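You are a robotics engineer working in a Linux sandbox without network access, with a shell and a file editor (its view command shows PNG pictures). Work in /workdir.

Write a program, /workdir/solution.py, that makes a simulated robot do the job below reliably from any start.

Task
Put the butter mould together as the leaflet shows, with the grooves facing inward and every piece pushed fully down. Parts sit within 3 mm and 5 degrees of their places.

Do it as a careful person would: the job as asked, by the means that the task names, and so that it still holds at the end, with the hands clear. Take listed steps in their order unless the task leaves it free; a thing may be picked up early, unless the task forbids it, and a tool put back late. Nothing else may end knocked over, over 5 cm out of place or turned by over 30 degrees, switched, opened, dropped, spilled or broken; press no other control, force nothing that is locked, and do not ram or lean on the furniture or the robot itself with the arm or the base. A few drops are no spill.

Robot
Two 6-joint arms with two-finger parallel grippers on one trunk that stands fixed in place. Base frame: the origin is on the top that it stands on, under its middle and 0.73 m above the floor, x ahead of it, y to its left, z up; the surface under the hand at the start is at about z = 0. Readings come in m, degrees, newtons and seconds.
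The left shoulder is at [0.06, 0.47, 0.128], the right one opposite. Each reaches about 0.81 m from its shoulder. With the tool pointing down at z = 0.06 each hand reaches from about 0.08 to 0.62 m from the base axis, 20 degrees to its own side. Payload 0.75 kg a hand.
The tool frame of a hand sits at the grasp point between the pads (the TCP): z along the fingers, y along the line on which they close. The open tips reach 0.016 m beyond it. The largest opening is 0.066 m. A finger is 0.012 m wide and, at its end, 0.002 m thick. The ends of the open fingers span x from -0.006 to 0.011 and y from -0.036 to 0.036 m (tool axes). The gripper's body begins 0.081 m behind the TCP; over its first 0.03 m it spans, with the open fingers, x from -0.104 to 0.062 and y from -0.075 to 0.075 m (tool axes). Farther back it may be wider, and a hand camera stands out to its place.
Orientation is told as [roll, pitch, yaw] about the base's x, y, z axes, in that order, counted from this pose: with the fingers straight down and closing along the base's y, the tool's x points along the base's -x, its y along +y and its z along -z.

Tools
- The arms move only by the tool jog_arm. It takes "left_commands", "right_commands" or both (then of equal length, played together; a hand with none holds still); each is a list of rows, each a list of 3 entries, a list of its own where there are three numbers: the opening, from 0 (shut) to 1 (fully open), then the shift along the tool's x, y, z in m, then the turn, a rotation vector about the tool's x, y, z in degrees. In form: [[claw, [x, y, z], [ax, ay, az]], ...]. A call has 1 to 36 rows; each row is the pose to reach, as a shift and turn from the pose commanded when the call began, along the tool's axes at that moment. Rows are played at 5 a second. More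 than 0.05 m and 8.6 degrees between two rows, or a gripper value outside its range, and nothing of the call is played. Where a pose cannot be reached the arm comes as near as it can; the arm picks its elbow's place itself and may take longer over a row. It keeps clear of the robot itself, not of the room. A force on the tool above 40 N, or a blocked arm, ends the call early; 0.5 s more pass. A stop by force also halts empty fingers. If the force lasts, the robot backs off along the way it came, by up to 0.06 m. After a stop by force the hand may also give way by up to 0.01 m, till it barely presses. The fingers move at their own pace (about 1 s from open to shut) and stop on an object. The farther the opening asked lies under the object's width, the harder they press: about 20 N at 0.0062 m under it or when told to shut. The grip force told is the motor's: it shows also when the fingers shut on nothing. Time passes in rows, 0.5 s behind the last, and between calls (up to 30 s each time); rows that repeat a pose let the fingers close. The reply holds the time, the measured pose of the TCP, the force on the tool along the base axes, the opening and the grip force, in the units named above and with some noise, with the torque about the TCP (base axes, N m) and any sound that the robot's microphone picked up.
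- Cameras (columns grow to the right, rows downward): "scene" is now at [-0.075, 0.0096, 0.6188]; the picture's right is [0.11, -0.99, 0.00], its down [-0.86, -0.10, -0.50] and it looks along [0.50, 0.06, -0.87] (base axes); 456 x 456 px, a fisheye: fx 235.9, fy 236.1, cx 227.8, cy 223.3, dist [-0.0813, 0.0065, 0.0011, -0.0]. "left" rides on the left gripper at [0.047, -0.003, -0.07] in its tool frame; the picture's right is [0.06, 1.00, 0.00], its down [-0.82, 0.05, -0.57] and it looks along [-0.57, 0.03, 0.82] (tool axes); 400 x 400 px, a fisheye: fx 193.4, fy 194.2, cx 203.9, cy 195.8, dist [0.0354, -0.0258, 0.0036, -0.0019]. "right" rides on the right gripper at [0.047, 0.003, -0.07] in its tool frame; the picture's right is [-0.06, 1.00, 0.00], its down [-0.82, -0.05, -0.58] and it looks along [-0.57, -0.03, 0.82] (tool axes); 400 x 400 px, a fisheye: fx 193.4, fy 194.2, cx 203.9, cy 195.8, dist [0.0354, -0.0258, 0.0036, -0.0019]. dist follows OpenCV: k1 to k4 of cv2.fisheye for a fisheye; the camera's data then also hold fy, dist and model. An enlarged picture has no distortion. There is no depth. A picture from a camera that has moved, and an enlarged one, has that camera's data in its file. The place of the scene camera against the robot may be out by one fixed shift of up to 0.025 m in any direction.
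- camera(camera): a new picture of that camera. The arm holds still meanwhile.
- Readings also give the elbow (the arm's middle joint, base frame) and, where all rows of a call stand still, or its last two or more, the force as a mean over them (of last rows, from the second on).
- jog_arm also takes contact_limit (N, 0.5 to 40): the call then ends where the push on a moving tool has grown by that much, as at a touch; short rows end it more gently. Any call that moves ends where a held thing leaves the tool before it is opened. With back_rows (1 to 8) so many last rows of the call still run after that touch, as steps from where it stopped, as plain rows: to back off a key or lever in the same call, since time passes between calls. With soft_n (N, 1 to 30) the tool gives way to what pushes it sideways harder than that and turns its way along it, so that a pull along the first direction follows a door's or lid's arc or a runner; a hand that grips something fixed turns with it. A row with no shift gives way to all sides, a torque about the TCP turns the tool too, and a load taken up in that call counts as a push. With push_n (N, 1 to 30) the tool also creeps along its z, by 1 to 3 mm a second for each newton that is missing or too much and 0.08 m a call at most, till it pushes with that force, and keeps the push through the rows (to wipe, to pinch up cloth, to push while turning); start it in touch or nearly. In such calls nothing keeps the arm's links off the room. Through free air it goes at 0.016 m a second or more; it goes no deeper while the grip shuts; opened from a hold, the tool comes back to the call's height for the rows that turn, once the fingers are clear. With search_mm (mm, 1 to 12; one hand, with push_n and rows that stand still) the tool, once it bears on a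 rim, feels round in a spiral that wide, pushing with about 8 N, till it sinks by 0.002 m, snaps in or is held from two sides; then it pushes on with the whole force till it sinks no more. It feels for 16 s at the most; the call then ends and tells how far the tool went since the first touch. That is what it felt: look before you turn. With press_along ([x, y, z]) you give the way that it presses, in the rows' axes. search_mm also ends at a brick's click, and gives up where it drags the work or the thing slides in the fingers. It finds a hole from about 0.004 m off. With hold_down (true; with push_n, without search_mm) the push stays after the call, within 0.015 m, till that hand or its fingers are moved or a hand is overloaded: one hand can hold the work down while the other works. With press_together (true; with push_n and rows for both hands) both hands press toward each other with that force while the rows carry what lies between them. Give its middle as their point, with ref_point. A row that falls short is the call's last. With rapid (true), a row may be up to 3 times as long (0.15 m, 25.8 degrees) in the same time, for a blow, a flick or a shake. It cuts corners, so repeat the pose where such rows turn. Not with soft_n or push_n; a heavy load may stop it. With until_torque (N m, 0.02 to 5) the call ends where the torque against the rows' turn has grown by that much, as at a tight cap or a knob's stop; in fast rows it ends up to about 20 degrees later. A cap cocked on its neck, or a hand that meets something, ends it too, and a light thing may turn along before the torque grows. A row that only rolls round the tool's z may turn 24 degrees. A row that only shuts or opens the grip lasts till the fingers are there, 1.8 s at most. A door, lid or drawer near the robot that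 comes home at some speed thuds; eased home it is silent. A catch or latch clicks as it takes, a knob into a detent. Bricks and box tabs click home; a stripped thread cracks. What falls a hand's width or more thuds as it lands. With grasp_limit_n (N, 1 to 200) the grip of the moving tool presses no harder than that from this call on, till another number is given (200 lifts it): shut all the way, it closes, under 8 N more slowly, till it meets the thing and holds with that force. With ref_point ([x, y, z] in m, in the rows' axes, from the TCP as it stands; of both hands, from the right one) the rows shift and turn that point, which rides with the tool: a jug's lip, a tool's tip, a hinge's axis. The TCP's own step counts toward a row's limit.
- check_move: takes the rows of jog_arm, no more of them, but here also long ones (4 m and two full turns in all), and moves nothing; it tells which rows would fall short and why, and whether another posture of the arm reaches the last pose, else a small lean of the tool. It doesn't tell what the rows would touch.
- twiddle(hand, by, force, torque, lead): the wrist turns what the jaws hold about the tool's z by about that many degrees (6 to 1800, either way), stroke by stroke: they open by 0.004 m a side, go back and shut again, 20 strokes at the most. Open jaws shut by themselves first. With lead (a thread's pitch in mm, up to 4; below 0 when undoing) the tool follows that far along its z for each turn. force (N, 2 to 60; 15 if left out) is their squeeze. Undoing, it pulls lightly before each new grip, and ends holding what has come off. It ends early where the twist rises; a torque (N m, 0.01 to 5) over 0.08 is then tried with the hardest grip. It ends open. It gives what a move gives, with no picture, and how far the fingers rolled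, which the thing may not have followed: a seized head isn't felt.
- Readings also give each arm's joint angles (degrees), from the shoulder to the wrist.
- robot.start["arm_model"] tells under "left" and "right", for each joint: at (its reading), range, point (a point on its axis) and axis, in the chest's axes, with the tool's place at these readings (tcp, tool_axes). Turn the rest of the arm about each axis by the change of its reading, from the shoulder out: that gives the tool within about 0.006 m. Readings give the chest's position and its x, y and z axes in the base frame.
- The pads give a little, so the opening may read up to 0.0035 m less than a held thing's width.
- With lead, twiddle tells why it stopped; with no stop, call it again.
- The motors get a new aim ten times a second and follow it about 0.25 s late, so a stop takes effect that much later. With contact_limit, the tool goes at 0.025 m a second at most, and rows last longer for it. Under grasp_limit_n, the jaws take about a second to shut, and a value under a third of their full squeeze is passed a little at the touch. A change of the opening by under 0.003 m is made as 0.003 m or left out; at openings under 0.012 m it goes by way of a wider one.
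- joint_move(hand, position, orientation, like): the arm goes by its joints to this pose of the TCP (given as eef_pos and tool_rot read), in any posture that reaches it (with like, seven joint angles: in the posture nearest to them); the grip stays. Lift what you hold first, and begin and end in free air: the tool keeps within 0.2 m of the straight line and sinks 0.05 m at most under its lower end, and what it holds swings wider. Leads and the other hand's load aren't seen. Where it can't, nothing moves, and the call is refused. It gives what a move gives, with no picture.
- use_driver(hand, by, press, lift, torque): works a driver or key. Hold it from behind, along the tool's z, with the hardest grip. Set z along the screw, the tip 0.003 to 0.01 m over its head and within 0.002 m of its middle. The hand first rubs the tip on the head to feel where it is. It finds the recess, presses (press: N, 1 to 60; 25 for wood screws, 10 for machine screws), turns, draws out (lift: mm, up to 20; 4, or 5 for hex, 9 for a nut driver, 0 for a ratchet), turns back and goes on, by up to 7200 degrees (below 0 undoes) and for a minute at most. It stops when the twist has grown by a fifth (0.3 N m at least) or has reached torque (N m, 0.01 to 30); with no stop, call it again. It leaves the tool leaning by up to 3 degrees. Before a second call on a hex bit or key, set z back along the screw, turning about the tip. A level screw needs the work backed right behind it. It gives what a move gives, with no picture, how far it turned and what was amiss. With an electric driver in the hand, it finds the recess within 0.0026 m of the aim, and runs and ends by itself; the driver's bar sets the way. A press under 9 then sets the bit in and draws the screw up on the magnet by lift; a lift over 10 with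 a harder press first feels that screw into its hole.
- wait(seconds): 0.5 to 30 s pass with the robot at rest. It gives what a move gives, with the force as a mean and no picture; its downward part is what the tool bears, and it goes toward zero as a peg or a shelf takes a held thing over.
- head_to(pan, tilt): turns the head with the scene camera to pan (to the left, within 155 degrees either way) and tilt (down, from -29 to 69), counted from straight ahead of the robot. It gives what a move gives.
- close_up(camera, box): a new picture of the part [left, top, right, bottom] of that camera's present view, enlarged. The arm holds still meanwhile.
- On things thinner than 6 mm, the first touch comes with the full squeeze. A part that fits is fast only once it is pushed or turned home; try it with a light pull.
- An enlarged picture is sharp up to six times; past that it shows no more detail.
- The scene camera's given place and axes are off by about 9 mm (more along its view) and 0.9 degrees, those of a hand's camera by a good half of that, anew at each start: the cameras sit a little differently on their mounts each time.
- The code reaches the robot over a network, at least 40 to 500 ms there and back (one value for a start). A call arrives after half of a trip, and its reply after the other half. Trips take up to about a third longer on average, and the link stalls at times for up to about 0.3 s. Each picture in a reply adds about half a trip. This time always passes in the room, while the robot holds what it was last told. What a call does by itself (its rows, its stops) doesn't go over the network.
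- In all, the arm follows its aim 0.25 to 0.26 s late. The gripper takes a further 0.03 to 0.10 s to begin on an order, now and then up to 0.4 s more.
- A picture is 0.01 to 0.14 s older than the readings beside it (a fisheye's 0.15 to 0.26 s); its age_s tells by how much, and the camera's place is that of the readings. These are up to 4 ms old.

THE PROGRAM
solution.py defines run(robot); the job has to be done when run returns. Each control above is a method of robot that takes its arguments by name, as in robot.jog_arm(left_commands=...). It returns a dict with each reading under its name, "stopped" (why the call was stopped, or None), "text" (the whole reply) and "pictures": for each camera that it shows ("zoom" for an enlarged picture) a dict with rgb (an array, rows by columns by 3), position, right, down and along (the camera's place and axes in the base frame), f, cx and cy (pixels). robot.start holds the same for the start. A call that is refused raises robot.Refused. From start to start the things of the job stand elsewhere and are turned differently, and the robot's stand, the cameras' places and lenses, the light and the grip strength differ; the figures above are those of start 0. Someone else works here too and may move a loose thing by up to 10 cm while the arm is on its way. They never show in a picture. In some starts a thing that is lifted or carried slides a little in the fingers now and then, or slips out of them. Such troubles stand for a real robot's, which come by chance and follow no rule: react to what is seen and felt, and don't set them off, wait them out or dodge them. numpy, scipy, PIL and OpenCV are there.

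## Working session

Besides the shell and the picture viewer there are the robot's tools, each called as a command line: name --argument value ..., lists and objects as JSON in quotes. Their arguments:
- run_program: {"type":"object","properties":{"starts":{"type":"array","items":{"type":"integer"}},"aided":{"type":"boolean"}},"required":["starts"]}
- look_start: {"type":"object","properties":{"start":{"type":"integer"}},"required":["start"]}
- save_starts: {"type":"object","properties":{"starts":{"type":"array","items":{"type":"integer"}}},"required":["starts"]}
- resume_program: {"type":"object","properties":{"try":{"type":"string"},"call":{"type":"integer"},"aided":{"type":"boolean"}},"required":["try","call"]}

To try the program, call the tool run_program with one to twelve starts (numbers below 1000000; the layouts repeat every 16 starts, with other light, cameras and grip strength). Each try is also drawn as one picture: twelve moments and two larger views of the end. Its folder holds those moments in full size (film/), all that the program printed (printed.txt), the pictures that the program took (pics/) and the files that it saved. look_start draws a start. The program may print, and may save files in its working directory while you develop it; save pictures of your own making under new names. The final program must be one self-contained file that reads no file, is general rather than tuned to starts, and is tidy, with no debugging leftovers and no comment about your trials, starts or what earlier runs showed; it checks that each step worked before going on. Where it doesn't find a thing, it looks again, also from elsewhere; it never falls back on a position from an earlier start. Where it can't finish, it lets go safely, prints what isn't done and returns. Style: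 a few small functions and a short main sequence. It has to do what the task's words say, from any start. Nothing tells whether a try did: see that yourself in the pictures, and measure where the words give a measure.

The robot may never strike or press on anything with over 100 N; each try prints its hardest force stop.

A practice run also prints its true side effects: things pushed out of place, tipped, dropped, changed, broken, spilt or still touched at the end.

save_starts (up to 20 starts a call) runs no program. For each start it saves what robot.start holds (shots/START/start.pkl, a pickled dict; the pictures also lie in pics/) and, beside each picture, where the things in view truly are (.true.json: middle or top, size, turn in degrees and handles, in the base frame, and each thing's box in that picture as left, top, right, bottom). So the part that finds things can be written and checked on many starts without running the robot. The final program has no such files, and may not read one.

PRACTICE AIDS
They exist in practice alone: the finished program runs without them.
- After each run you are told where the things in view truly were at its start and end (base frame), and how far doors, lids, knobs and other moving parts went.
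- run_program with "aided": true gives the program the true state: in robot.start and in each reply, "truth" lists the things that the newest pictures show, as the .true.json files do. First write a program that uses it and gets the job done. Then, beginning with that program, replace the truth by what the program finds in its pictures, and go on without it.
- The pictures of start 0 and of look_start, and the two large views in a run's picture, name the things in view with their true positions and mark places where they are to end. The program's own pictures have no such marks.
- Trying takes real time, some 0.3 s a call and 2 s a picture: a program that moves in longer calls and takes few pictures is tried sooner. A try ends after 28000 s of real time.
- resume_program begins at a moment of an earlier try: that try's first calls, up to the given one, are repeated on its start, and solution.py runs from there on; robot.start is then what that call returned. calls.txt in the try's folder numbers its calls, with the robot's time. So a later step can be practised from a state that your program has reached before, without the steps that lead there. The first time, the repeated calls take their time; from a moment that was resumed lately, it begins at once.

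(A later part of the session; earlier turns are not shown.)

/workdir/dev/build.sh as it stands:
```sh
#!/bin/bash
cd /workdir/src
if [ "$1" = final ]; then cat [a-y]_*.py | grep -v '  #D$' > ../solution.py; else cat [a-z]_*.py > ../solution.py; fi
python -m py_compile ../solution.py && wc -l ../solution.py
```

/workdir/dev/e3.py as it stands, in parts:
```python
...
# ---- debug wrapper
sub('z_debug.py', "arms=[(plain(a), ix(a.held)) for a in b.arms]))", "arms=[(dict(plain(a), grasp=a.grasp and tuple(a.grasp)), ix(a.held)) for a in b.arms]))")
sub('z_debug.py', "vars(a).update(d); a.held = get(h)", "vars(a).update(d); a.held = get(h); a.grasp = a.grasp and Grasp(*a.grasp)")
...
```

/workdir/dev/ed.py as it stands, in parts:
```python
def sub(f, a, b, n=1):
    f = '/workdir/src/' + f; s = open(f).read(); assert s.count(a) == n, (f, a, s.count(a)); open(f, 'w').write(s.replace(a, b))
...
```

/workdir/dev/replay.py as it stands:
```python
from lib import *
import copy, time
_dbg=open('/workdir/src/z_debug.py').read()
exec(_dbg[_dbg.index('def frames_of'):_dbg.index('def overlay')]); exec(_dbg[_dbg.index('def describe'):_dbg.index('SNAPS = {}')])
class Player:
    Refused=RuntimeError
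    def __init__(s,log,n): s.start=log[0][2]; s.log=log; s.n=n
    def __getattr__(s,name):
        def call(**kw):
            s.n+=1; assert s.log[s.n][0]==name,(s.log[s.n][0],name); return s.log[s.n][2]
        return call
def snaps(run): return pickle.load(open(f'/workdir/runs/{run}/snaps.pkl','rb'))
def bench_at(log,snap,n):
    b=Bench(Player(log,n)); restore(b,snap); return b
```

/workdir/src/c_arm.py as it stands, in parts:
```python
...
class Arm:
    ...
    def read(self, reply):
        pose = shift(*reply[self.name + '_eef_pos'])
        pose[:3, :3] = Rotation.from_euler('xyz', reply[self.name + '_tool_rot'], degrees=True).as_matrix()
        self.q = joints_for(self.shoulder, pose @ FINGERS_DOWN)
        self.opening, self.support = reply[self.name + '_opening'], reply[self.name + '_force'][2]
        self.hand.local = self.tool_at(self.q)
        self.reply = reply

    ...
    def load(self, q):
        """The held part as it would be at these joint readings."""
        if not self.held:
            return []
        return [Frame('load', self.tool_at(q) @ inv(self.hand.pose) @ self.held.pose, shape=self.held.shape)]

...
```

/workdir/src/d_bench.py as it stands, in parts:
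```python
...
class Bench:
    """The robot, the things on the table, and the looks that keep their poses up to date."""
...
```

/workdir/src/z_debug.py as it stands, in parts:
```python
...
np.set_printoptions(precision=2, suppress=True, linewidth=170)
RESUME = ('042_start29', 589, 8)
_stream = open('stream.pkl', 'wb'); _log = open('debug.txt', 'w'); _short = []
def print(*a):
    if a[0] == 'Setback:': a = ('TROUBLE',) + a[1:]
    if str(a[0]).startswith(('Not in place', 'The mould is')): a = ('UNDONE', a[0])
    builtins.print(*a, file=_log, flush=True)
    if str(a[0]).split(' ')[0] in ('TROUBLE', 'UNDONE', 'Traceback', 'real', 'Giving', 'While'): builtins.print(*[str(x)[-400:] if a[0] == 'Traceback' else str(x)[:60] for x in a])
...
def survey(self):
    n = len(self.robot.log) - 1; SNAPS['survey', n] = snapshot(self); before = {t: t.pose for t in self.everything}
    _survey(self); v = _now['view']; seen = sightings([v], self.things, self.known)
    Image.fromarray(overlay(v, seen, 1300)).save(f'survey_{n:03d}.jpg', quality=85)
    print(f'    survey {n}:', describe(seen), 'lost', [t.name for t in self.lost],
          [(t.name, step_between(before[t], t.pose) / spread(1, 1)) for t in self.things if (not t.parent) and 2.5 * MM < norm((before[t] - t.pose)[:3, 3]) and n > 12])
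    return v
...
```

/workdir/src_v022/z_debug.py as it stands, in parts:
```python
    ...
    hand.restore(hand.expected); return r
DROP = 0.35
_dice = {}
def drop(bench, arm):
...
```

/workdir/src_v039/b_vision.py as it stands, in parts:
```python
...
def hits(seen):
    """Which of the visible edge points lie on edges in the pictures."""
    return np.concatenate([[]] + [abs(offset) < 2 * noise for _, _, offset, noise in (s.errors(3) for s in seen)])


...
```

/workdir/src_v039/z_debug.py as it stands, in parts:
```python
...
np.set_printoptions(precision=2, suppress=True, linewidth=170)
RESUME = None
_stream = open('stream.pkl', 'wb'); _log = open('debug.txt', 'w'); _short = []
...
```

View /workdir/runs/043_start29/film.png

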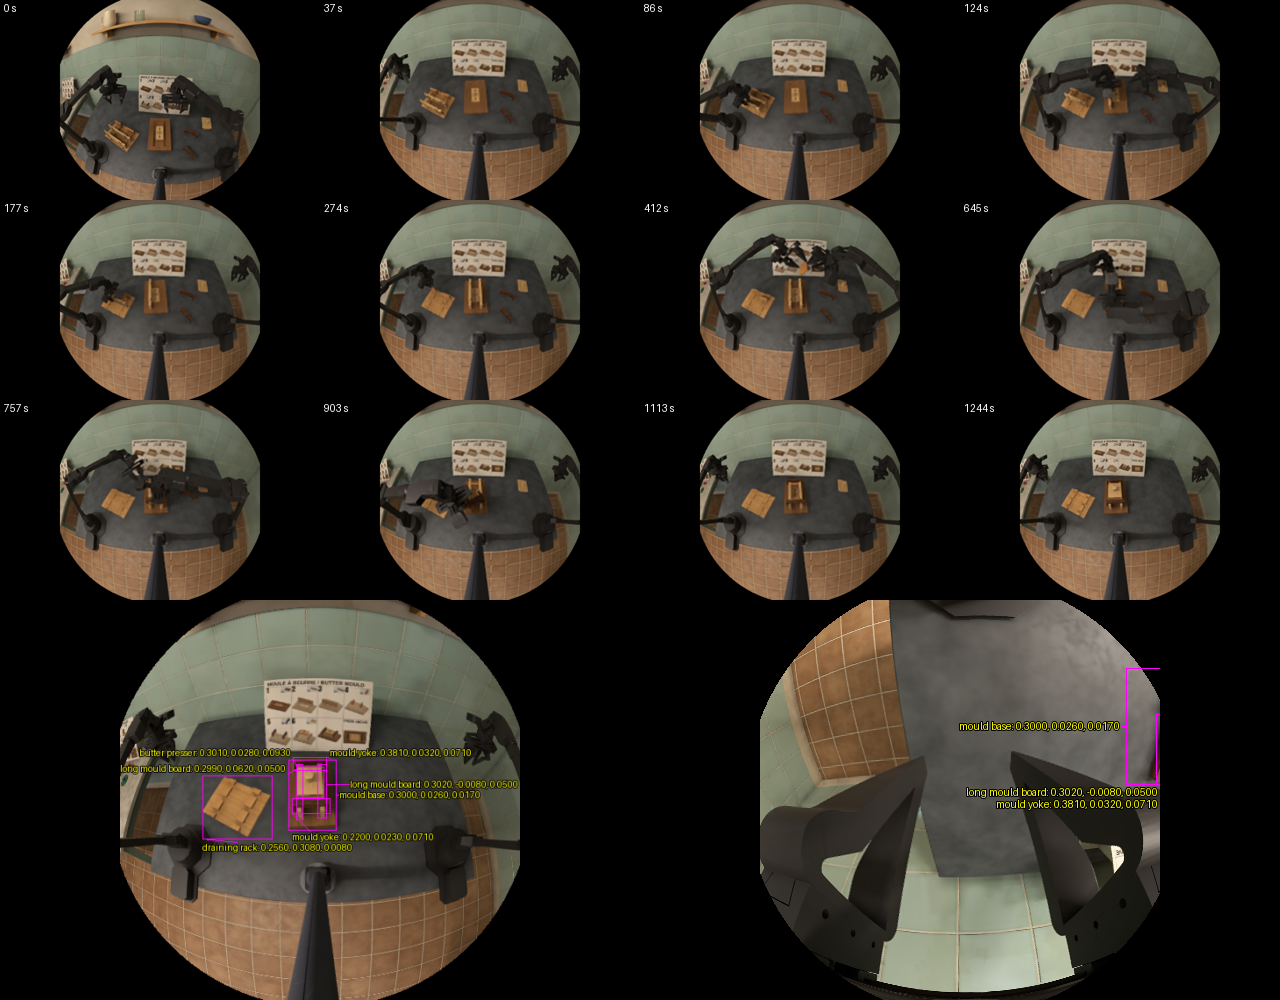

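```bash
cd /workdir/dev && cat > z8.py <<'E'
from replay import *
import glob
rows=[]
_belied=belied
def belied(seen):
    h=hits(seen); cur.append((len(h),int(h.sum()))); return _belied(seen)
_check=Bench.check
def check(self,thing,view):
    _check(self,thing,view)
    n,h=cur[-1]
    if thing.parent is self.base or thing is self.base: rows.append((h-(0.45*n-8),run,k,thing.name,n,h,thing in self.lost))
Bench.check=check
for d in sorted(sum((glob.glob('/workdir/runs/'+p) for p in sys.argv[1:]),[])):
    run=d.split('/')[-1]; S=snaps(run); log=load(run); cur=[]
    for k in sorted(j for kind,j in S if kind=='survey')[-3:]:
        b=bench_at(log,S['survey',k],k); b.survey()
    del log
rows.sort()
for r in rows[:14]: print('%.1f'%r[0],*r[1:])
print(len(rows),sum(r[-1] for r in rows))
E
(OMP_NUM_THREADS=1 python z8.py '040*' '035_start6[02-57-9]' > z8a.txt 2>&1 & OMP_NUM_THREADS=1 python z8.py '037*' '030*' > z8b.txt 2>&1; wait); cat z8a.txt z8b.txt
```

```text
Traceback (most recent call last):
  File "/workdir/dev/z8.py", line 16, in <module>
    b=bench_at(log,S['survey',k],k); b.survey()
                                     ~~~~~~~~^^
  File "/workdir/src/d_bench.py", line 207, in survey
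    self.check(thing, view)
    ~~~~~~~~~~^^^^^^^^^^^^^
  File "/workdir/dev/z8.py", line 10, in check
    n,h=cur[-1]
        ~~~^^^^
IndexError: list index out of range
Traceback (most recent call last):
  File "/workdir/dev/z8.py", line 16, in <module>
    b=bench_at(log,S['survey',k],k); b.survey()
                                     ~~~~~~~~^^
  File "/workdir/src/d_bench.py", line 207, in survey
    self.check(thing, view)
    ~~~~~~~~~~^^^^^^^^^^^^^
  File "/workdir/dev/z8.py", line 10, in check
    n,h=cur[-1]
        ~~~^^^^
IndexError: list index out of range
```

```bash
cd /workdir/dev && sed -i 's/^_check=Bench.check/import lib; lib.belied=belied\n_check=Bench.check/' z8.py && (OMP_NUM_THREADS=1 python z8.py '040*' '035_start6[02-57-9]' > z8a.txt 2>&1 & OMP_NUM_THREADS=1 python z8.py '037*' '030*' > z8b.txt 2>&1; wait); cat z8a.txt z8b.txt
```

```text
22.9 035_start60 526 end board 78 50 False
24.5 040_start79 603 end board 30 30 False
26.1 035_start63 546 end board 42 37 False
26.6 040_start83 532 end board 41 37 False
28.2 035_start60 526 end board 44 40 False
28.4 040_start80 578 end board 39 38 False
28.6 035_start63 426 end board 41 39 False
28.6 035_start64 348 end board 43 40 False
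29.0 035_start64 482 end board 40 39 False
30.0 040_start80 578 end board 40 40 False
30.6 040_start80 509 end board 52 46 False
30.6 035_start63 486 end board 43 42 False
30.6 040_start79 603 end board 43 42 False
30.6 040_start80 431 end board 43 42 False
381 0
27.6 037_start82 514 end board 41 38 False
27.6 037_start71 622 end board 92 61 False
27.8 037_start74 714 end board 45 40 False
28.4 030_start44 474 end board 79 56 False
29.0 030_start47 477 end board 40 39 False
29.1 030_start45 524 end board 42 40 False
29.1 037_start75 383 end board 42 40 False
29.6 037_start77 478 end board 43 41 False
30.0 030_start42 460 end board 40 40 False
30.0 030_start44 412 end board 80 58 False
30.1 037_start75 511 end board 42 41 False
30.2 030_start43 576 end board 44 42 False
30.6 030_start47 559 end board 41 41 False
30.6 037_start77 478 end board 41 41 False
383 0
```

```bash
cd /workdir/dev && python - <<'E'
from ed import *
sub('z_debug.py',"RESUME = ('042_start29', 589, 8)",'RESUME = None')
E
./build.sh; grep -n "^DROP\|^RESUME\|^GIVEUP\|^MOVE\|^SHOVE" ../solution.py
```

```text
1822 ../solution.py
1665:RESUME = None
1758:DROP = 0
1795:SHOVE = False
1802:MOVE = 0
1816:GIVEUP = 0
```

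run_program --starts '[90,91,92,93,94,95,96,97,98,99]'

```text
start 90: the program ran to its end; ended at 561 s after 556 calls; force stops 0; side effects: none; picture: runs/044_start90/film.png
truly, at the start (base frame, m): mould base middle [0.236, 0.034, 0.017], turned 37.0 degrees; long mould board middle [0.406, 0.369, 0.036], turned -88.0 degrees; end board middle [0.469, 0.311, 0.032], turned -88.0 degrees; mould yoke middle [0.246, -0.196, 0.026], turned -83.0 degrees; long mould board middle [0.346, 0.366, 0.036], turned -88.0 degrees; end board middle [0.464, 0.431, 0.032], turned -88.0 degrees; mould yoke middle [0.444, 0.035, 0.026], turned 155.0 degrees; butter presser middle [0.535, -0.281, 0.025], turned -92.0 degrees; draining rack middle [0.406, 0.369, 0.008], turned -88.0 degrees; leaflet middle [0.625, 0.042, 0.133], turned -91.0 degrees
truly, at the end (base frame, m): mould base middle [0.236, 0.034, 0.017], turned 37.0 degrees; long mould board middle [0.257, 0.007, 0.05], turned -143.0 degrees; end board middle [0.189, -0.003, 0.054], turned -52.0 degrees; mould yoke middle [0.172, -0.015, 0.071], turned 37.0 degrees; long mould board middle [0.215, 0.061, 0.05], turned 37.0 degrees; end board middle [0.284, 0.07, 0.054], turned 127.0 degrees; mould yoke middle [0.3, 0.084, 0.071], turned -143.0 degrees; butter presser middle [0.237, 0.034, 0.093], turned 37.0 degrees; draining rack middle [0.406, 0.369, 0.008], turned -88.0 degrees
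UNDONE The mould is put together.
real 650 s, cpu 105 s, calls 557 MB 278

start 91: the program ran to its end; ended at 595 s after 538 calls; force stops 0; side effects: none; picture: runs/044_start91/film.png
truly, at the start (base frame, m): mould base middle [0.253, 0.053, 0.017], turned -16.0 degrees; long mould board middle [0.318, 0.38, 0.036], turned -60.0 degrees; end board middle [0.4, 0.358, 0.032], turned -60.0 degrees; mould yoke middle [0.13, -0.118, 0.026], turned -48.0 degrees; long mould board middle [0.266, 0.35, 0.036], turned -60.0 degrees; end board middle [0.34, 0.462, 0.032], turned -60.0 degrees; mould yoke middle [0.369, -0.144, 0.026], turned -153.0 degrees; butter presser middle [0.351, -0.281, 0.025], turned -11.0 degrees; draining rack middle [0.318, 0.38, 0.008], turned -60.0 degrees; leaflet middle [0.618, 0.142, 0.133], turned -97.0 degrees
truly, at the end (base frame, m): mould base middle [0.253, 0.052, 0.017], turned -16.0 degrees; long mould board middle [0.244, 0.019, 0.05], turned 165.0 degrees; end board middle [0.311, 0.037, 0.054], turned -106.0 degrees; mould yoke middle [0.331, 0.031, 0.071], turned -15.0 degrees; long mould board middle [0.263, 0.086, 0.05], turned -16.0 degrees; end board middle [0.195, 0.069, 0.054], turned -106.0 degrees; mould yoke middle [0.175, 0.074, 0.071], turned 164.0 degrees; butter presser middle [0.253, 0.052, 0.093], turned 164.0 degrees; draining rack middle [0.318, 0.38, 0.008], turned -60.0 degrees
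UNDONE The mould is put together.
real 666 s, cpu 102 s, calls 539 MB 275

start 92: the program ran to its end; ended at 801 s after 599 calls; force stops 0; side effects: none; picture: runs/044_start92/film.png
truly, at the start (base frame, m): mould base middle [0.216, 0.031, 0.017], turned -14.0 degrees; long mould board middle [0.309, 0.344, 0.036], turned -76.0 degrees; end board middle [0.381, 0.3, 0.032], turned -76.0 degrees; mould yoke middle [0.234, -0.121, 0.026], turned 88.0 degrees; long mould board middle [0.25, 0.329, 0.036], turned -76.0 degrees; end board middle [0.352, 0.416, 0.032], turned -76.0 degrees; mould yoke middle [0.194, -0.279, 0.026], turned -12.0 degrees; butter presser middle [0.515, -0.224, 0.025], turned -64.0 degrees; draining rack middle [0.309, 0.344, 0.008], turned -76.0 degrees; leaflet middle [0.552, 0.127, 0.133], turned -89.0 degrees
truly, at the end (base frame, m): mould base middle [0.216, 0.031, 0.017], turned -14.0 degrees; long mould board middle [0.208, -0.002, 0.05], turned 166.0 degrees; end board middle [0.275, 0.017, 0.054], turned -104.0 degrees; mould yoke middle [0.138, 0.051, 0.071], turned 165.0 degrees; long mould board middle [0.225, 0.065, 0.05], turned -14.0 degrees; end board middle [0.158, 0.046, 0.054], turned -104.0 degrees; mould yoke middle [0.295, 0.012, 0.071], turned -15.0 degrees; butter presser middle [0.216, 0.03, 0.093], turned -14.0 degrees; draining rack middle [0.309, 0.344, 0.008], turned -76.0 degrees
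TROUBLE the presser did not stay in its seat
UNDONE The mould is put together.
real 812 s, cpu 127 s, calls 600 MB 334

start 93: the program ran to its end; ended at 1029 s after 734 calls; force stops 0; side effects: none; picture: runs/044_start93/film.png
truly, at the start (base frame, m): mould base middle [0.3, 0.026, 0.017], turned 3.0 degrees; long mould board middle [0.255, 0.308, 0.036], turned -112.0 degrees; end board middle [0.289, 0.23, 0.032], turned -112.0 degrees; mould yoke middle [0.149, -0.174, 0.026], turned -52.0 degrees; long mould board middle [0.2, 0.331, 0.036], turned -112.0 degrees; end board middle [0.333, 0.342, 0.032], turned -112.0 degrees; mould yoke middle [0.305, -0.199, 0.026], turned -30.0 degrees; butter presser middle [0.4, -0.344, 0.025], turned 173.0 degrees; leaflet middle [0.595, 0.005, 0.133], turned -92.0 degrees; draining rack middle [0.255, 0.308, 0.008], turned -112.0 degrees
truly, at the end (base frame, m): mould base middle [0.3, 0.027, 0.017], turned 3.0 degrees; long mould board middle [0.302, -0.007, 0.05], turned -177.0 degrees; end board middle [0.36, 0.031, 0.054], turned -87.0 degrees; mould yoke middle [0.22, 0.023, 0.071], turned 3.0 degrees; long mould board middle [0.298, 0.061, 0.05], turned 3.0 degrees; end board middle [0.24, 0.024, 0.054], turned 93.0 degrees; mould yoke middle [0.381, 0.032, 0.071], turned 3.0 degrees; butter presser middle [0.299, 0.027, 0.093], turned -177.0 degrees; draining rack middle [0.254, 0.309, 0.008], turned -112.0 degrees
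TROUBLE right arm stopped: stopped in row 5 (right hand): the held t
TROUBLE something is in the way of the left hand
UNDONE The mould is put together.
real 1025 s, cpu 145 s, calls 735 MB 339

start 94: the program ran to its end; ended at 673 s after 599 calls; force stops 0; side effects: none; picture: runs/044_start94/film.png
truly, at the start (base frame, m): mould base middle [0.302, -0.046, 0.017], turned -103.0 degrees; long mould board middle [0.351, 0.243, 0.036], turned -89.0 degrees; end board middle [0.413, 0.185, 0.032], turned -89.0 degrees; mould yoke middle [0.135, -0.131, 0.026], turned -134.0 degrees; long mould board middle [0.291, 0.242, 0.036], turned -89.0 degrees; end board middle [0.41, 0.305, 0.032], turned -89.0 degrees; mould yoke middle [0.174, -0.355, 0.026], turned 30.0 degrees; butter presser middle [0.488, -0.345, 0.025], turned 4.0 degrees; draining rack middle [0.351, 0.243, 0.008], turned -89.0 degrees; leaflet middle [0.606, -0.047, 0.133], turned -87.0 degrees
truly, at the end (base frame, m): mould base middle [0.302, -0.046, 0.017], turned -103.0 degrees; long mould board middle [0.336, -0.053, 0.05], turned -103.0 degrees; end board middle [0.288, -0.105, 0.054], turned 168.0 degrees; mould yoke middle [0.285, -0.124, 0.071], turned 78.0 degrees; long mould board middle [0.268, -0.038, 0.05], turned 77.0 degrees; end board middle [0.315, 0.012, 0.054], turned -12.0 degrees; mould yoke middle [0.321, 0.034, 0.071], turned 78.0 degrees; butter presser middle [0.303, -0.047, 0.093], turned 77.0 degrees; draining rack middle [0.35, 0.243, 0.008], turned -89.0 degrees
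UNDONE The mould is put together.
real 724 s, cpu 111 s, calls 600 MB 297

start 95: the program ran to its end; ended at 628 s after 623 calls; force stops 0; side effects: none; picture: runs/044_start95/film.png
truly, at the start (base frame, m): mould base middle [0.339, -0.058, 0.017], turned -30.0 degrees; long mould board middle [0.24, 0.287, 0.036], turned -72.0 degrees; end board middle [0.315, 0.249, 0.032], turned -72.0 degrees; mould yoke middle [0.368, -0.305, 0.026], turned 2.0 degrees; long mould board middle [0.183, 0.268, 0.036], turned -72.0 degrees; end board middle [0.278, 0.363, 0.032], turned -72.0 degrees; mould yoke middle [0.253, -0.414, 0.026], turned -147.0 degrees; butter presser middle [0.55, -0.3, 0.025], turned -19.0 degrees; draining rack middle [0.24, 0.287, 0.008], turned -72.0 degrees; leaflet middle [0.643, 0.028, 0.133], turned -84.0 degrees
truly, at the end (base frame, m): mould base middle [0.34, -0.058, 0.017], turned -30.0 degrees; long mould board middle [0.322, -0.088, 0.05], turned 151.0 degrees; end board middle [0.392, -0.088, 0.054], turned -120.0 degrees; mould yoke middle [0.41, -0.098, 0.071], turned 150.0 degrees; long mould board middle [0.357, -0.028, 0.05], turned -29.0 degrees; end board middle [0.287, -0.028, 0.054], turned -119.0 degrees; mould yoke middle [0.269, -0.019, 0.071], turned 151.0 degrees; butter presser middle [0.342, -0.058, 0.093], turned -30.0 degrees; draining rack middle [0.24, 0.287, 0.008], turned -72.0 degrees
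TROUBLE the presser is not where it was expected
UNDONE The mould is put together.
real 704 s, cpu 126 s, calls 624 MB 323

start 96: the program ran to its end; ended at 550 s after 539 calls; force stops 0; side effects: none; picture: runs/044_start96/film.png
truly, at the start (base frame, m): mould base middle [0.247, 0.038, 0.017], turned -171.0 degrees; long mould board middle [0.251, 0.33, 0.036], turned -110.0 degrees; end board middle [0.286, 0.253, 0.032], turned -110.0 degrees; mould yoke middle [0.473, -0.059, 0.026], turned 139.0 degrees; long mould board middle [0.194, 0.35, 0.036], turned -110.0 degrees; end board middle [0.328, 0.365, 0.032], turned -110.0 degrees; mould yoke middle [0.118, -0.127, 0.026], turned -17.0 degrees; butter presser middle [0.396, -0.207, 0.025], turned 45.0 degrees; draining rack middle [0.251, 0.33, 0.008], turned -110.0 degrees; leaflet middle [0.649, 0.13, 0.133], turned -92.0 degrees
truly, at the end (base frame, m): mould base middle [0.247, 0.038, 0.017], turned -171.0 degrees; long mould board middle [0.252, 0.005, 0.05], turned -171.0 degrees; end board middle [0.306, 0.048, 0.054], turned 98.0 degrees; mould yoke middle [0.326, 0.051, 0.071], turned -171.0 degrees; long mould board middle [0.242, 0.073, 0.05], turned 8.0 degrees; end board middle [0.188, 0.03, 0.054], turned 99.0 degrees; mould yoke middle [0.167, 0.026, 0.071], turned 9.0 degrees; butter presser middle [0.248, 0.039, 0.093], turned 8.0 degrees; draining rack middle [0.25, 0.33, 0.008], turned -110.0 degrees
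UNDONE The mould is put together.
real 637 s, cpu 101 s, calls 540 MB 292

start 97: the program ran to its end; ended at 565 s after 520 calls; force stops 0; side effects: none; picture: runs/044_start97/film.png
truly, at the start (base frame, m): mould base middle [0.264, 0.068, 0.017], turned -89.0 degrees; long mould board middle [0.334, 0.364, 0.036], turned -64.0 degrees; end board middle [0.415, 0.337, 0.032], turned -64.0 degrees; mould yoke middle [0.425, -0.076, 0.026], turned 62.0 degrees; long mould board middle [0.28, 0.338, 0.036], turned -64.0 degrees; end board middle [0.362, 0.445, 0.032], turned -64.0 degrees; mould yoke middle [0.19, -0.112, 0.026], turned -92.0 degrees; butter presser middle [0.301, -0.224, 0.025], turned 41.0 degrees; draining rack middle [0.334, 0.364, 0.008], turned -64.0 degrees
truly, at the end (base frame, m): mould base middle [0.264, 0.068, 0.017], turned -89.0 degrees; long mould board middle [0.299, 0.069, 0.05], turned -89.0 degrees; end board middle [0.266, 0.008, 0.054], turned 1.0 degrees; mould yoke middle [0.262, 0.149, 0.071], turned 91.0 degrees; long mould board middle [0.23, 0.067, 0.05], turned 91.0 degrees; end board middle [0.264, 0.128, 0.054], turned 1.0 degrees; mould yoke middle [0.266, -0.013, 0.071], turned -89.0 degrees; butter presser middle [0.265, 0.069, 0.093], turned -89.0 degrees; draining rack middle [0.334, 0.364, 0.008], turned -64.0 degrees
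UNDONE The mould is put together.
real 611 s, cpu 95 s, calls 521 MB 291

start 98: the program ran to its end; ended at 697 s after 593 calls; force stops 0; side effects: none; picture: runs/044_start98/film.png
truly, at the start (base frame, m): mould base middle [0.236, -0.158, 0.017], turned -55.0 degrees; long mould board middle [0.151, 0.229, 0.036], turned -110.0 degrees; end board middle [0.187, 0.152, 0.032], turned -110.0 degrees; mould yoke middle [0.447, -0.417, 0.026], turned 71.0 degrees; long mould board middle [0.094, 0.249, 0.036], turned -110.0 degrees; end board middle [0.227, 0.265, 0.032], turned -110.0 degrees; mould yoke middle [0.01, -0.293, 0.026], turned -66.0 degrees; butter presser middle [0.227, -0.37, 0.025], turned 2.0 degrees; leaflet middle [0.507, -0.123, 0.133], turned -84.0 degrees; draining rack middle [0.151, 0.229, 0.008], turned -110.0 degrees
truly, at the end (base frame, m): mould base middle [0.236, -0.158, 0.017], turned -55.0 degrees; long mould board middle [0.208, -0.178, 0.05], turned 125.0 degrees; end board middle [0.201, -0.109, 0.054], turned -144.0 degrees; mould yoke middle [0.283, -0.224, 0.071], turned -54.0 degrees; long mould board middle [0.264, -0.137, 0.05], turned -55.0 degrees; end board middle [0.271, -0.207, 0.054], turned -144.0 degrees; mould yoke middle [0.189, -0.092, 0.071], turned -53.0 degrees; butter presser middle [0.237, -0.158, 0.093], turned 125.0 degrees; draining rack middle [0.151, 0.229, 0.008], turned -110.0 degrees
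UNDONE The mould is put together.
real 738 s, cpu 110 s, calls 594 MB 294

start 99: the program ran to its end; ended at 559 s after 536 calls; force stops 0; side effects: none; picture: runs/044_start99/film.png
truly, at the start (base frame, m): mould base middle [0.333, 0.048, 0.017], turned -115.0 degrees; long mould board middle [0.267, 0.38, 0.036], turned -91.0 degrees; end board middle [0.326, 0.319, 0.032], turned -91.0 degrees; mould yoke middle [0.109, -0.025, 0.026], turned 17.0 degrees; long mould board middle [0.207, 0.381, 0.036], turned -91.0 degrees; end board middle [0.328, 0.439, 0.032], turned -91.0 degrees; mould yoke middle [0.134, 0.108, 0.026], turned -169.0 degrees; butter presser middle [0.35, -0.269, 0.025], turned 63.0 degrees; draining rack middle [0.267, 0.38, 0.008], turned -91.0 degrees; leaflet middle [0.606, 0.1, 0.133], turned -81.0 degrees
truly, at the end (base frame, m): mould base middle [0.333, 0.048, 0.017], turned -115.0 degrees; long mould board middle [0.365, 0.033, 0.05], turned -115.0 degrees; end board middle [0.307, -0.006, 0.054], turned -25.0 degrees; mould yoke middle [0.299, -0.026, 0.071], turned -115.0 degrees; long mould board middle [0.302, 0.062, 0.05], turned 65.0 degrees; end board middle [0.358, 0.102, 0.054], turned -25.0 degrees; mould yoke middle [0.368, 0.121, 0.071], turned 65.0 degrees; butter presser middle [0.335, 0.049, 0.093], turned 65.0 degrees; draining rack middle [0.267, 0.38, 0.008], turned -91.0 degrees
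UNDONE The mould is put together.
real 647 s, cpu 106 s, calls 537 MB 282
```

```bash
cd /workdir/dev && python sum.py 044 | cut -c1-330; cat > z9.py <<'E'
from replay import *
import glob,re
vec=lambda l,k=0: np.array([float(x) for x in re.findall(r'\[([^\]]*)\]',l)[k].split()])
for d in sorted(sum((glob.glob('/workdir/runs/'+p) for p in sys.argv[1:]),[])):
    run=d.split('/')[-1]; S=snaps(run); k=max(j for kind,j in S if kind=='stock'); F=S['stock',k]['frames']
    base,pres=F[1][0],F[3][1]; R=(base@pres)[:3,:3]
    L=open(d+'/debug.txt').read().split('PLAN presser')[-1].split('\n')
    print(run,L[0][:25],'seat',*[R@vec(l)[:3] for l in L if l.startswith('  seat')],'rel',*[R@vec(l)[:3] for l in L if l.startswith('  released')],'goal',[R@vec(l,1)[:3] for l in L if l.startswith('  hover')][-1][:2])
E
python z9.py '040*' '044*'; grep -A60 "PLAN presser" ../runs/044_start92/debug.txt | grep -v "arrive\|    look\|  pick" | cut -c1-150; grep -B14 "something is in" ../runs/044_start93/debug.txt | cut -c1-200
```

```text
044_start90 |Ll0 ppLhhsR |Ll0 pp L4/1.0 hhsR |El0 ppLhhshshsR |El0 ppLhhsR |Yr0 pp L8/0.9 hhsR |Yl10 ppLhhsR |Pr10 ppLhhsR UNDONE The mould is put together.
044_start91 |Ll0 ppLhhsR |Ll0 pp L5/1.0 hhs(-2.3 0.0 4.5) hsR |El0 ppLhhsR(1.6 0.6 -3.8) |El0 ppLhhsR |Yr10 pppp L6/1.0 hhsR |Yr10 pp L4/0.9 hhsR(0.8 2.3 -0.8) |Pr10 ppLhhsR UNDONE The mould is put together.
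044_start92 |Ll0 ppLhsR |Ll0 ppLhhsR |El0 ppLhhsR |El0 ppLhhsR |Yr10 ppLhhs(1.8 -0.9 7.6) hsR |Yr10 ppLhhsR |Pr10 ppLhhshhsR(-3.5 -0.1 0.1) !the presser did not stay in its seat! |Pl0 ppLhhsR UNDONE The mould is put together.
044_start93 |Ll0 ppLhhs(2.6 -0.4 4.3) hs(-1.9 0.3 4.3) hs(-1.8 -0.2 4.3) hs(2.5 -0.1 4.4) hs(-2.6 -0.6 4.3) hhsR |Ll0 ppLhhsR |El0 ppLhhsR |El10 ppLhhsR |Yr10 pp L4/1.0 hsR |Yr20 pp !right arm stopped: stopped in row 5 (right hand): th! 
   HUNT@491 {506 True [ 322 -189 9] [-90 -0 66] bottom -0.0 scene y 295/0.97 | right y 307/0.93 merit 1.21} |Yr4(fallen 12) ppL MEET pp L5/1.0 |Yl1 hh !something is in the way of the left hand! L10/1.0 |Yl2 hhsR |Pr10 ppLhhsR UNDONE The mould is put together.
044_start94 |Ll10 ppLhhsR |Ll10 ppLhhs(2.2 -0.9 3.5) hsR |El0 ppLhhsR |El0(relay) pp L6/0.9 L7/0.9 |Er0 ppLhhsR(0.7 2.3 -0.1) |Yr0 ppLhhsR |Yr20 ppLhhsR |Pr0 ppLhhshsR UNDONE The mould is put together.
044_start95 |Ll10 ppLhhs(0.9 0.6 3.9) hsR |Ll20 ppLhhsR |El10 ppLhhsR |El0(relay) ppLL |Er0 ppLhhsR |Yr0 ppp L7/0.9 hhsR |Yr0 ppLhhsR |Pr0 !the presser is not where it was expected! 
   HUNT@536 {552 True [ 591 -364 -0] [ -0 0 -19] bottom -0.0 scene p 307/1.00 | right p 293/0.91 merit 0.86} |Pr10 ppLhhsR UNDONE The mould is put together.
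044_start96 |Ll0 ppLhhsR |Ll0 ppLhhsR |El0 ppLhhsR |El0 pp L4/0.9 hhsR |Yr0 pp L7/0.8 hhs(0.0 0.3 7.2) hsR |Yr20 ppLhhsR |Pr10 ppLhhsR UNDONE The mould is put together.
044_start97 |Ll0 ppLhhsR |Ll0 ppLhhsR |El0 ppLhsR |El0 ppLhsR |Yr0 ppp L6/0.9 hhsR |Yl30 pp L4/1.0 hhsR |Pr10 ppLhhsR UNDONE The mould is put together.
044_start98 |Ll30 pp L4/1.0 hhs(4.0 0.3 3.8) hhsR |Ll30 ppLhhsR |El0(relay) ppLL |Er0 ppLhhsR |Er20 pppLhhsR |Yr0 pp L5/0.9 hhsR(0.1 2.1 -1.0) |Yr0 pp L14/0.9 hhsR |Pr0 ppLhhsR UNDONE The mould is put together.
044_start99 |Ll0 ppLhhsR |Ll0 ppLhhsR |El0 ppLhhsR |El10 ppLhhsR |Yl0 ppLhhsR |Yr10 ppLhhsR |Pr20 ppLhhshsR UNDONE The mould is put together.
040_start79  right 0.37 tilt 0 [ 0.34 seat [1.034 0.642 0.77 ] rel [ 1.061 -0.34   0.71 ] goal [-0.361  0.275]
040_start80  right 0.47 tilt 10 [0.24 seat [-0.73   0.158  1.03 ] rel [-0.245  0.157  1.06 ] goal [-0.286 -0.051]
040_start81  right 0.89 tilt 10 [0.27 seat [ 0.679 -0.395  0.4  ] rel [ 0.613 -0.147  0.78 ] goal [ 0.243 -0.135]
040_start83  right 0.98 tilt 20 [0.33 seat [0.996 0.525 0.31 ] rel [1.284 0.482 0.22 ] goal [-0.161 -0.015]
040_start84  right 0.2 tilt 0 [ 0.27  seat [-0.373 -0.548  1.11 ] rel [-0.269 -1.408  1.78 ] goal [-0.381 -0.138]
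040_start85  right 0.16 tilt 0 [ 0.2  seat [ 0.778 -0.863  0.89 ] rel [ 1.116 -1.349  1.57 ] goal [-0.161 -0.383]
040_start86  right 0.2 tilt 0 [ 0.23  seat [-0.588 -0.549  0.58 ] rel [-0.604 -1.006  0.62 ] goal [-0.286 -0.334]
040_start87  right 2.23 tilt 30 [0.42 seat [-0.238  0.623  0.84 ] rel [-0.409  1.276  1.01 ] goal [-0.296 -0.556]
040_start88  right 0.28 tilt 0 [ 0.3  seat [ 0.859 -0.128  0.63 ] rel [ 0.668 -0.941  0.11 ] goal [-0.227 -0.214]
040_start89  right 2.09 tilt 30 [0.35 seat [1.007 0.86  0.84 ] rel [0.785 1.692 1.1  ] goal [-0.153 -0.696]
044_start90  right 0.47 tilt 10 [0.23 seat [-0.233  0.134  1.57 ] rel [ 0.469 -0.127  0.53 ] goal [-0.299 -0.057]
044_start91  right 0.51 tilt 10 [0.25 seat [0.348 0.132 0.93 ] rel [0.079 0.061 0.73 ] goal [-0.298  0.124]
044_start92  left 0.26 tilt 0 [0.21 0 seat [-0.69   0.166  0.45 ] rel [-0.617  0.25   0.28 ] goal [-0.519  0.029]
044_start93  right 0.55 tilt 10 [0.3  seat [-0.828  0.878  0.33 ] rel [-1.387  0.531  0.21 ] goal [-0.643  0.019]
044_start94  right 0.27 tilt 0 [ 0.3  seat [-1.235 -1.606  1.16 ] [-0.293 -0.602  0.23 ] rel [-0.403 -0.732  0.02 ] goal [0.32  0.156]
044_start95  right 0.41 tilt 10 [ 0.3 seat [1.112 0.223 0.97 ] rel [0.977 0.288 0.71 ] goal [ 0.112 -0.086]
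044_start96  right 0.47 tilt 10 [0.24 seat [0.522 0.299 1.09 ] rel [0.519 0.39  0.8  ] goal [-0.22  0.19]
044_start97  right 0.93 tilt 10 [0.26 seat [-0.025  0.37   0.31 ] rel [-0.338  0.555  0.19 ] goal [-0.027 -0.19 ]
044_start98  right 0.09 tilt 0 [ 0.23 seat [ 0.374 -0.298  0.54 ] rel [ 0.386 -0.178  0.61 ] goal [-0.03   0.077]
044_start99  right 0.99 tilt 20 [0.33 seat [1.515 1.286 1.09 ] [1.156 0.526 0.97 ] rel [0.984 1.028 0.46 ] goal [-0.311 -0.494]
PLAN presser right 0.44 tilt 10 [0.21 0.03 0.07]
  closed 0.0286 32.9 [-0.66  1.02  0.2  -0.11 -0.27  0.08]
  lifted 1.0 [ 0.79 -0.13 -0.96 -0.09  0.21 -0.03]
  hover [-2.73 -1.65 18.92 -0.09 -0.02 -2.25] goal [ 0.36  0.04 -0.   -0.    0.   -0.  ]
  hover [-0.53 -0.06 -3.13  0.11  0.04 -0.96] goal [ 0.4   0.16  0.   -0.   -0.    0.  ]
  down [-1.22 -0.43  5.72 -0.24  0.11 -0.57] 4.1
  down [-1.13 -3.44  5.96 -1.42  0.24 -0.4 ] 11.4
  seat [-0.41 -2.02  0.86  0.09  0.   -0.62]
  hover [-0.55 -2.81  6.29  0.26 -0.04 -0.57] goal [ 0.68  0.56 -0.   -0.    0.   -0.  ]
  hover [-0.11  0.19 -2.23  0.5  -0.14 -0.13] goal [ 0.42  0.57 -0.    0.   -0.    0.  ]
  down [-1.02 -0.4   6.09  0.29 -0.13 -0.32] 1.3
  down [-1.54 -0.87  0.89 -0.08  0.06 -0.33] 8.4
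  seat [-0.78 -0.42  0.68 -0.03  0.04 -0.35]
  released [-3.45 -0.1   0.13  0.91 -0.02 -0.33]
TROUBLE the presser did not stay in its seat
stock 524
    survey 531: scene l 142/0.96 b 463/0.95 r 952/0.73 p 282/0.97 y 263/0.68 y 264/0.72 e 43/1.00 e 83/0.92 l 186/0.72 l 105/0.71 lost [] []
PLAN presser left 0.26 tilt 0 [0.21 0.03 0.07]
  closed 0.0286 32.6 [-0.94  0.46 -1.4   0.28  0.57 -0.15]
  lifted 0.9834254143646409 [-0.32  0.15  1.71 -0.17  0.62  0.34]
  hover [-0.02  0.64 19.94 -0.36 -0.47 -0.04] goal [ 0.13  0.14 -0.   -0.   -0.   -0.  ]
  hover [ 0.05 -0.01 -1.61 -0.09 -0.28  0.05] goal [ 0.51  0.1  -0.   -0.    0.   -0.  ]
  down [ 0.27 -0.34  4.7   0.1  -0.07  0.01] 1.0
  down [-0.04  0.11  0.5   0.2   0.04 -0.07] 8.9
  seat [ 0.71  0.01  0.45 -0.39 -0.05  0.23]
  released [ 0.66 -0.09  0.28 -0.28 -0.16  0.51]
stock 585
    survey 593: scene l 142/0.96 b 463/0.97 r 952/0.73 p 277/0.94 y 263/0.68 y 264/0.73 e 47/1.00 e 83/0.66 l 185/0.95 l 105/0.78 lost [] []
UNDONE The mould is put together.
real 812 s, cpu 127 s, calls 600 MB 334
stock 552
    survey 558: scene l 142/0.96 b 474/0.85 r 949/0.78 p 315/0.79 y 228/0.82 e 76/0.88 e 42/0.93 l 288/0.89 l 286/0.93 lost [] []
  lifted 0.9907407407407407 [-1.3  -0.02  5.13  0.07  1.24  0.1 ]
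PLAN yoke left 0.77 tilt 1 [0.38 0.04 0.05]
    look 572: scene b 28/1.00 l 27/0.93 y 76/0.99 | left b 214/0.93 y 65/0.98 e 58/1.00 e 76/0.95 l 65/0.74 l 162/0.96 y 108/1.00 | right b 181/0.98 e 70/0.93 e 13/1.00 l 163/0.92 l 179/0.92 y 280/0.9
  hover [ 0.55  2.65 10.19 -0.42 -2.66 -1.58] goal [ 0.1   0.19  0.   -0.    0.   -0.33]
   arrive 0 [ 4.79  4.03 -6.69  0.8   0.43  0.06] 8.5
   arrive 1 [-0.63  0.02 -5.8   0.57  0.31 -0.16] 2.55
   arrive 2 [ 0.76  0.43 -2.3   0.17  0.11  0.04] 1.29
    look 582: scene b 23/0.74 l 21/0.95 y 81/0.81 | left b 211/0.80 y 30/1.00 e 52/0.96 e 58/0.95 l 50/0.78 l 153/0.97 y 110/0.95 | right b 183/0.98 y 16/0.75 e 74/0.95 e 28/0.96 l 165/0.93 l 183/0.92
  hover [ 3.26  1.44 -3.09  1.42 -3.97 -0.42] goal [ 0.08 -0.11  0.   -0.   -0.   -0.05]
   arrive 0 [-0.91 -0.73 -3.83  0.23  0.11 -0.2 ] 2.26
   arrive 1 [-0.82 -0.58  5.09 -0.32 -0.26  0.21] 2.17
   arrive 2 [-0.77  0.35 13.11 -0.75 -0.51  0.35] 5.56
TROUBLE something is in the way of the left hand
```

```bash
cd /workdir && cp -r src src_v044 && rm -rf runs/02[0-6]_*/pics runs/039_*/pics runs/042_*/pics && cd dev && python - <<'E'
from ed import *
sub('z_debug.py','DROP = 0\n','DROP = 0.35\n')
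E
./build.sh
```

```text
1822 ../solution.py
```

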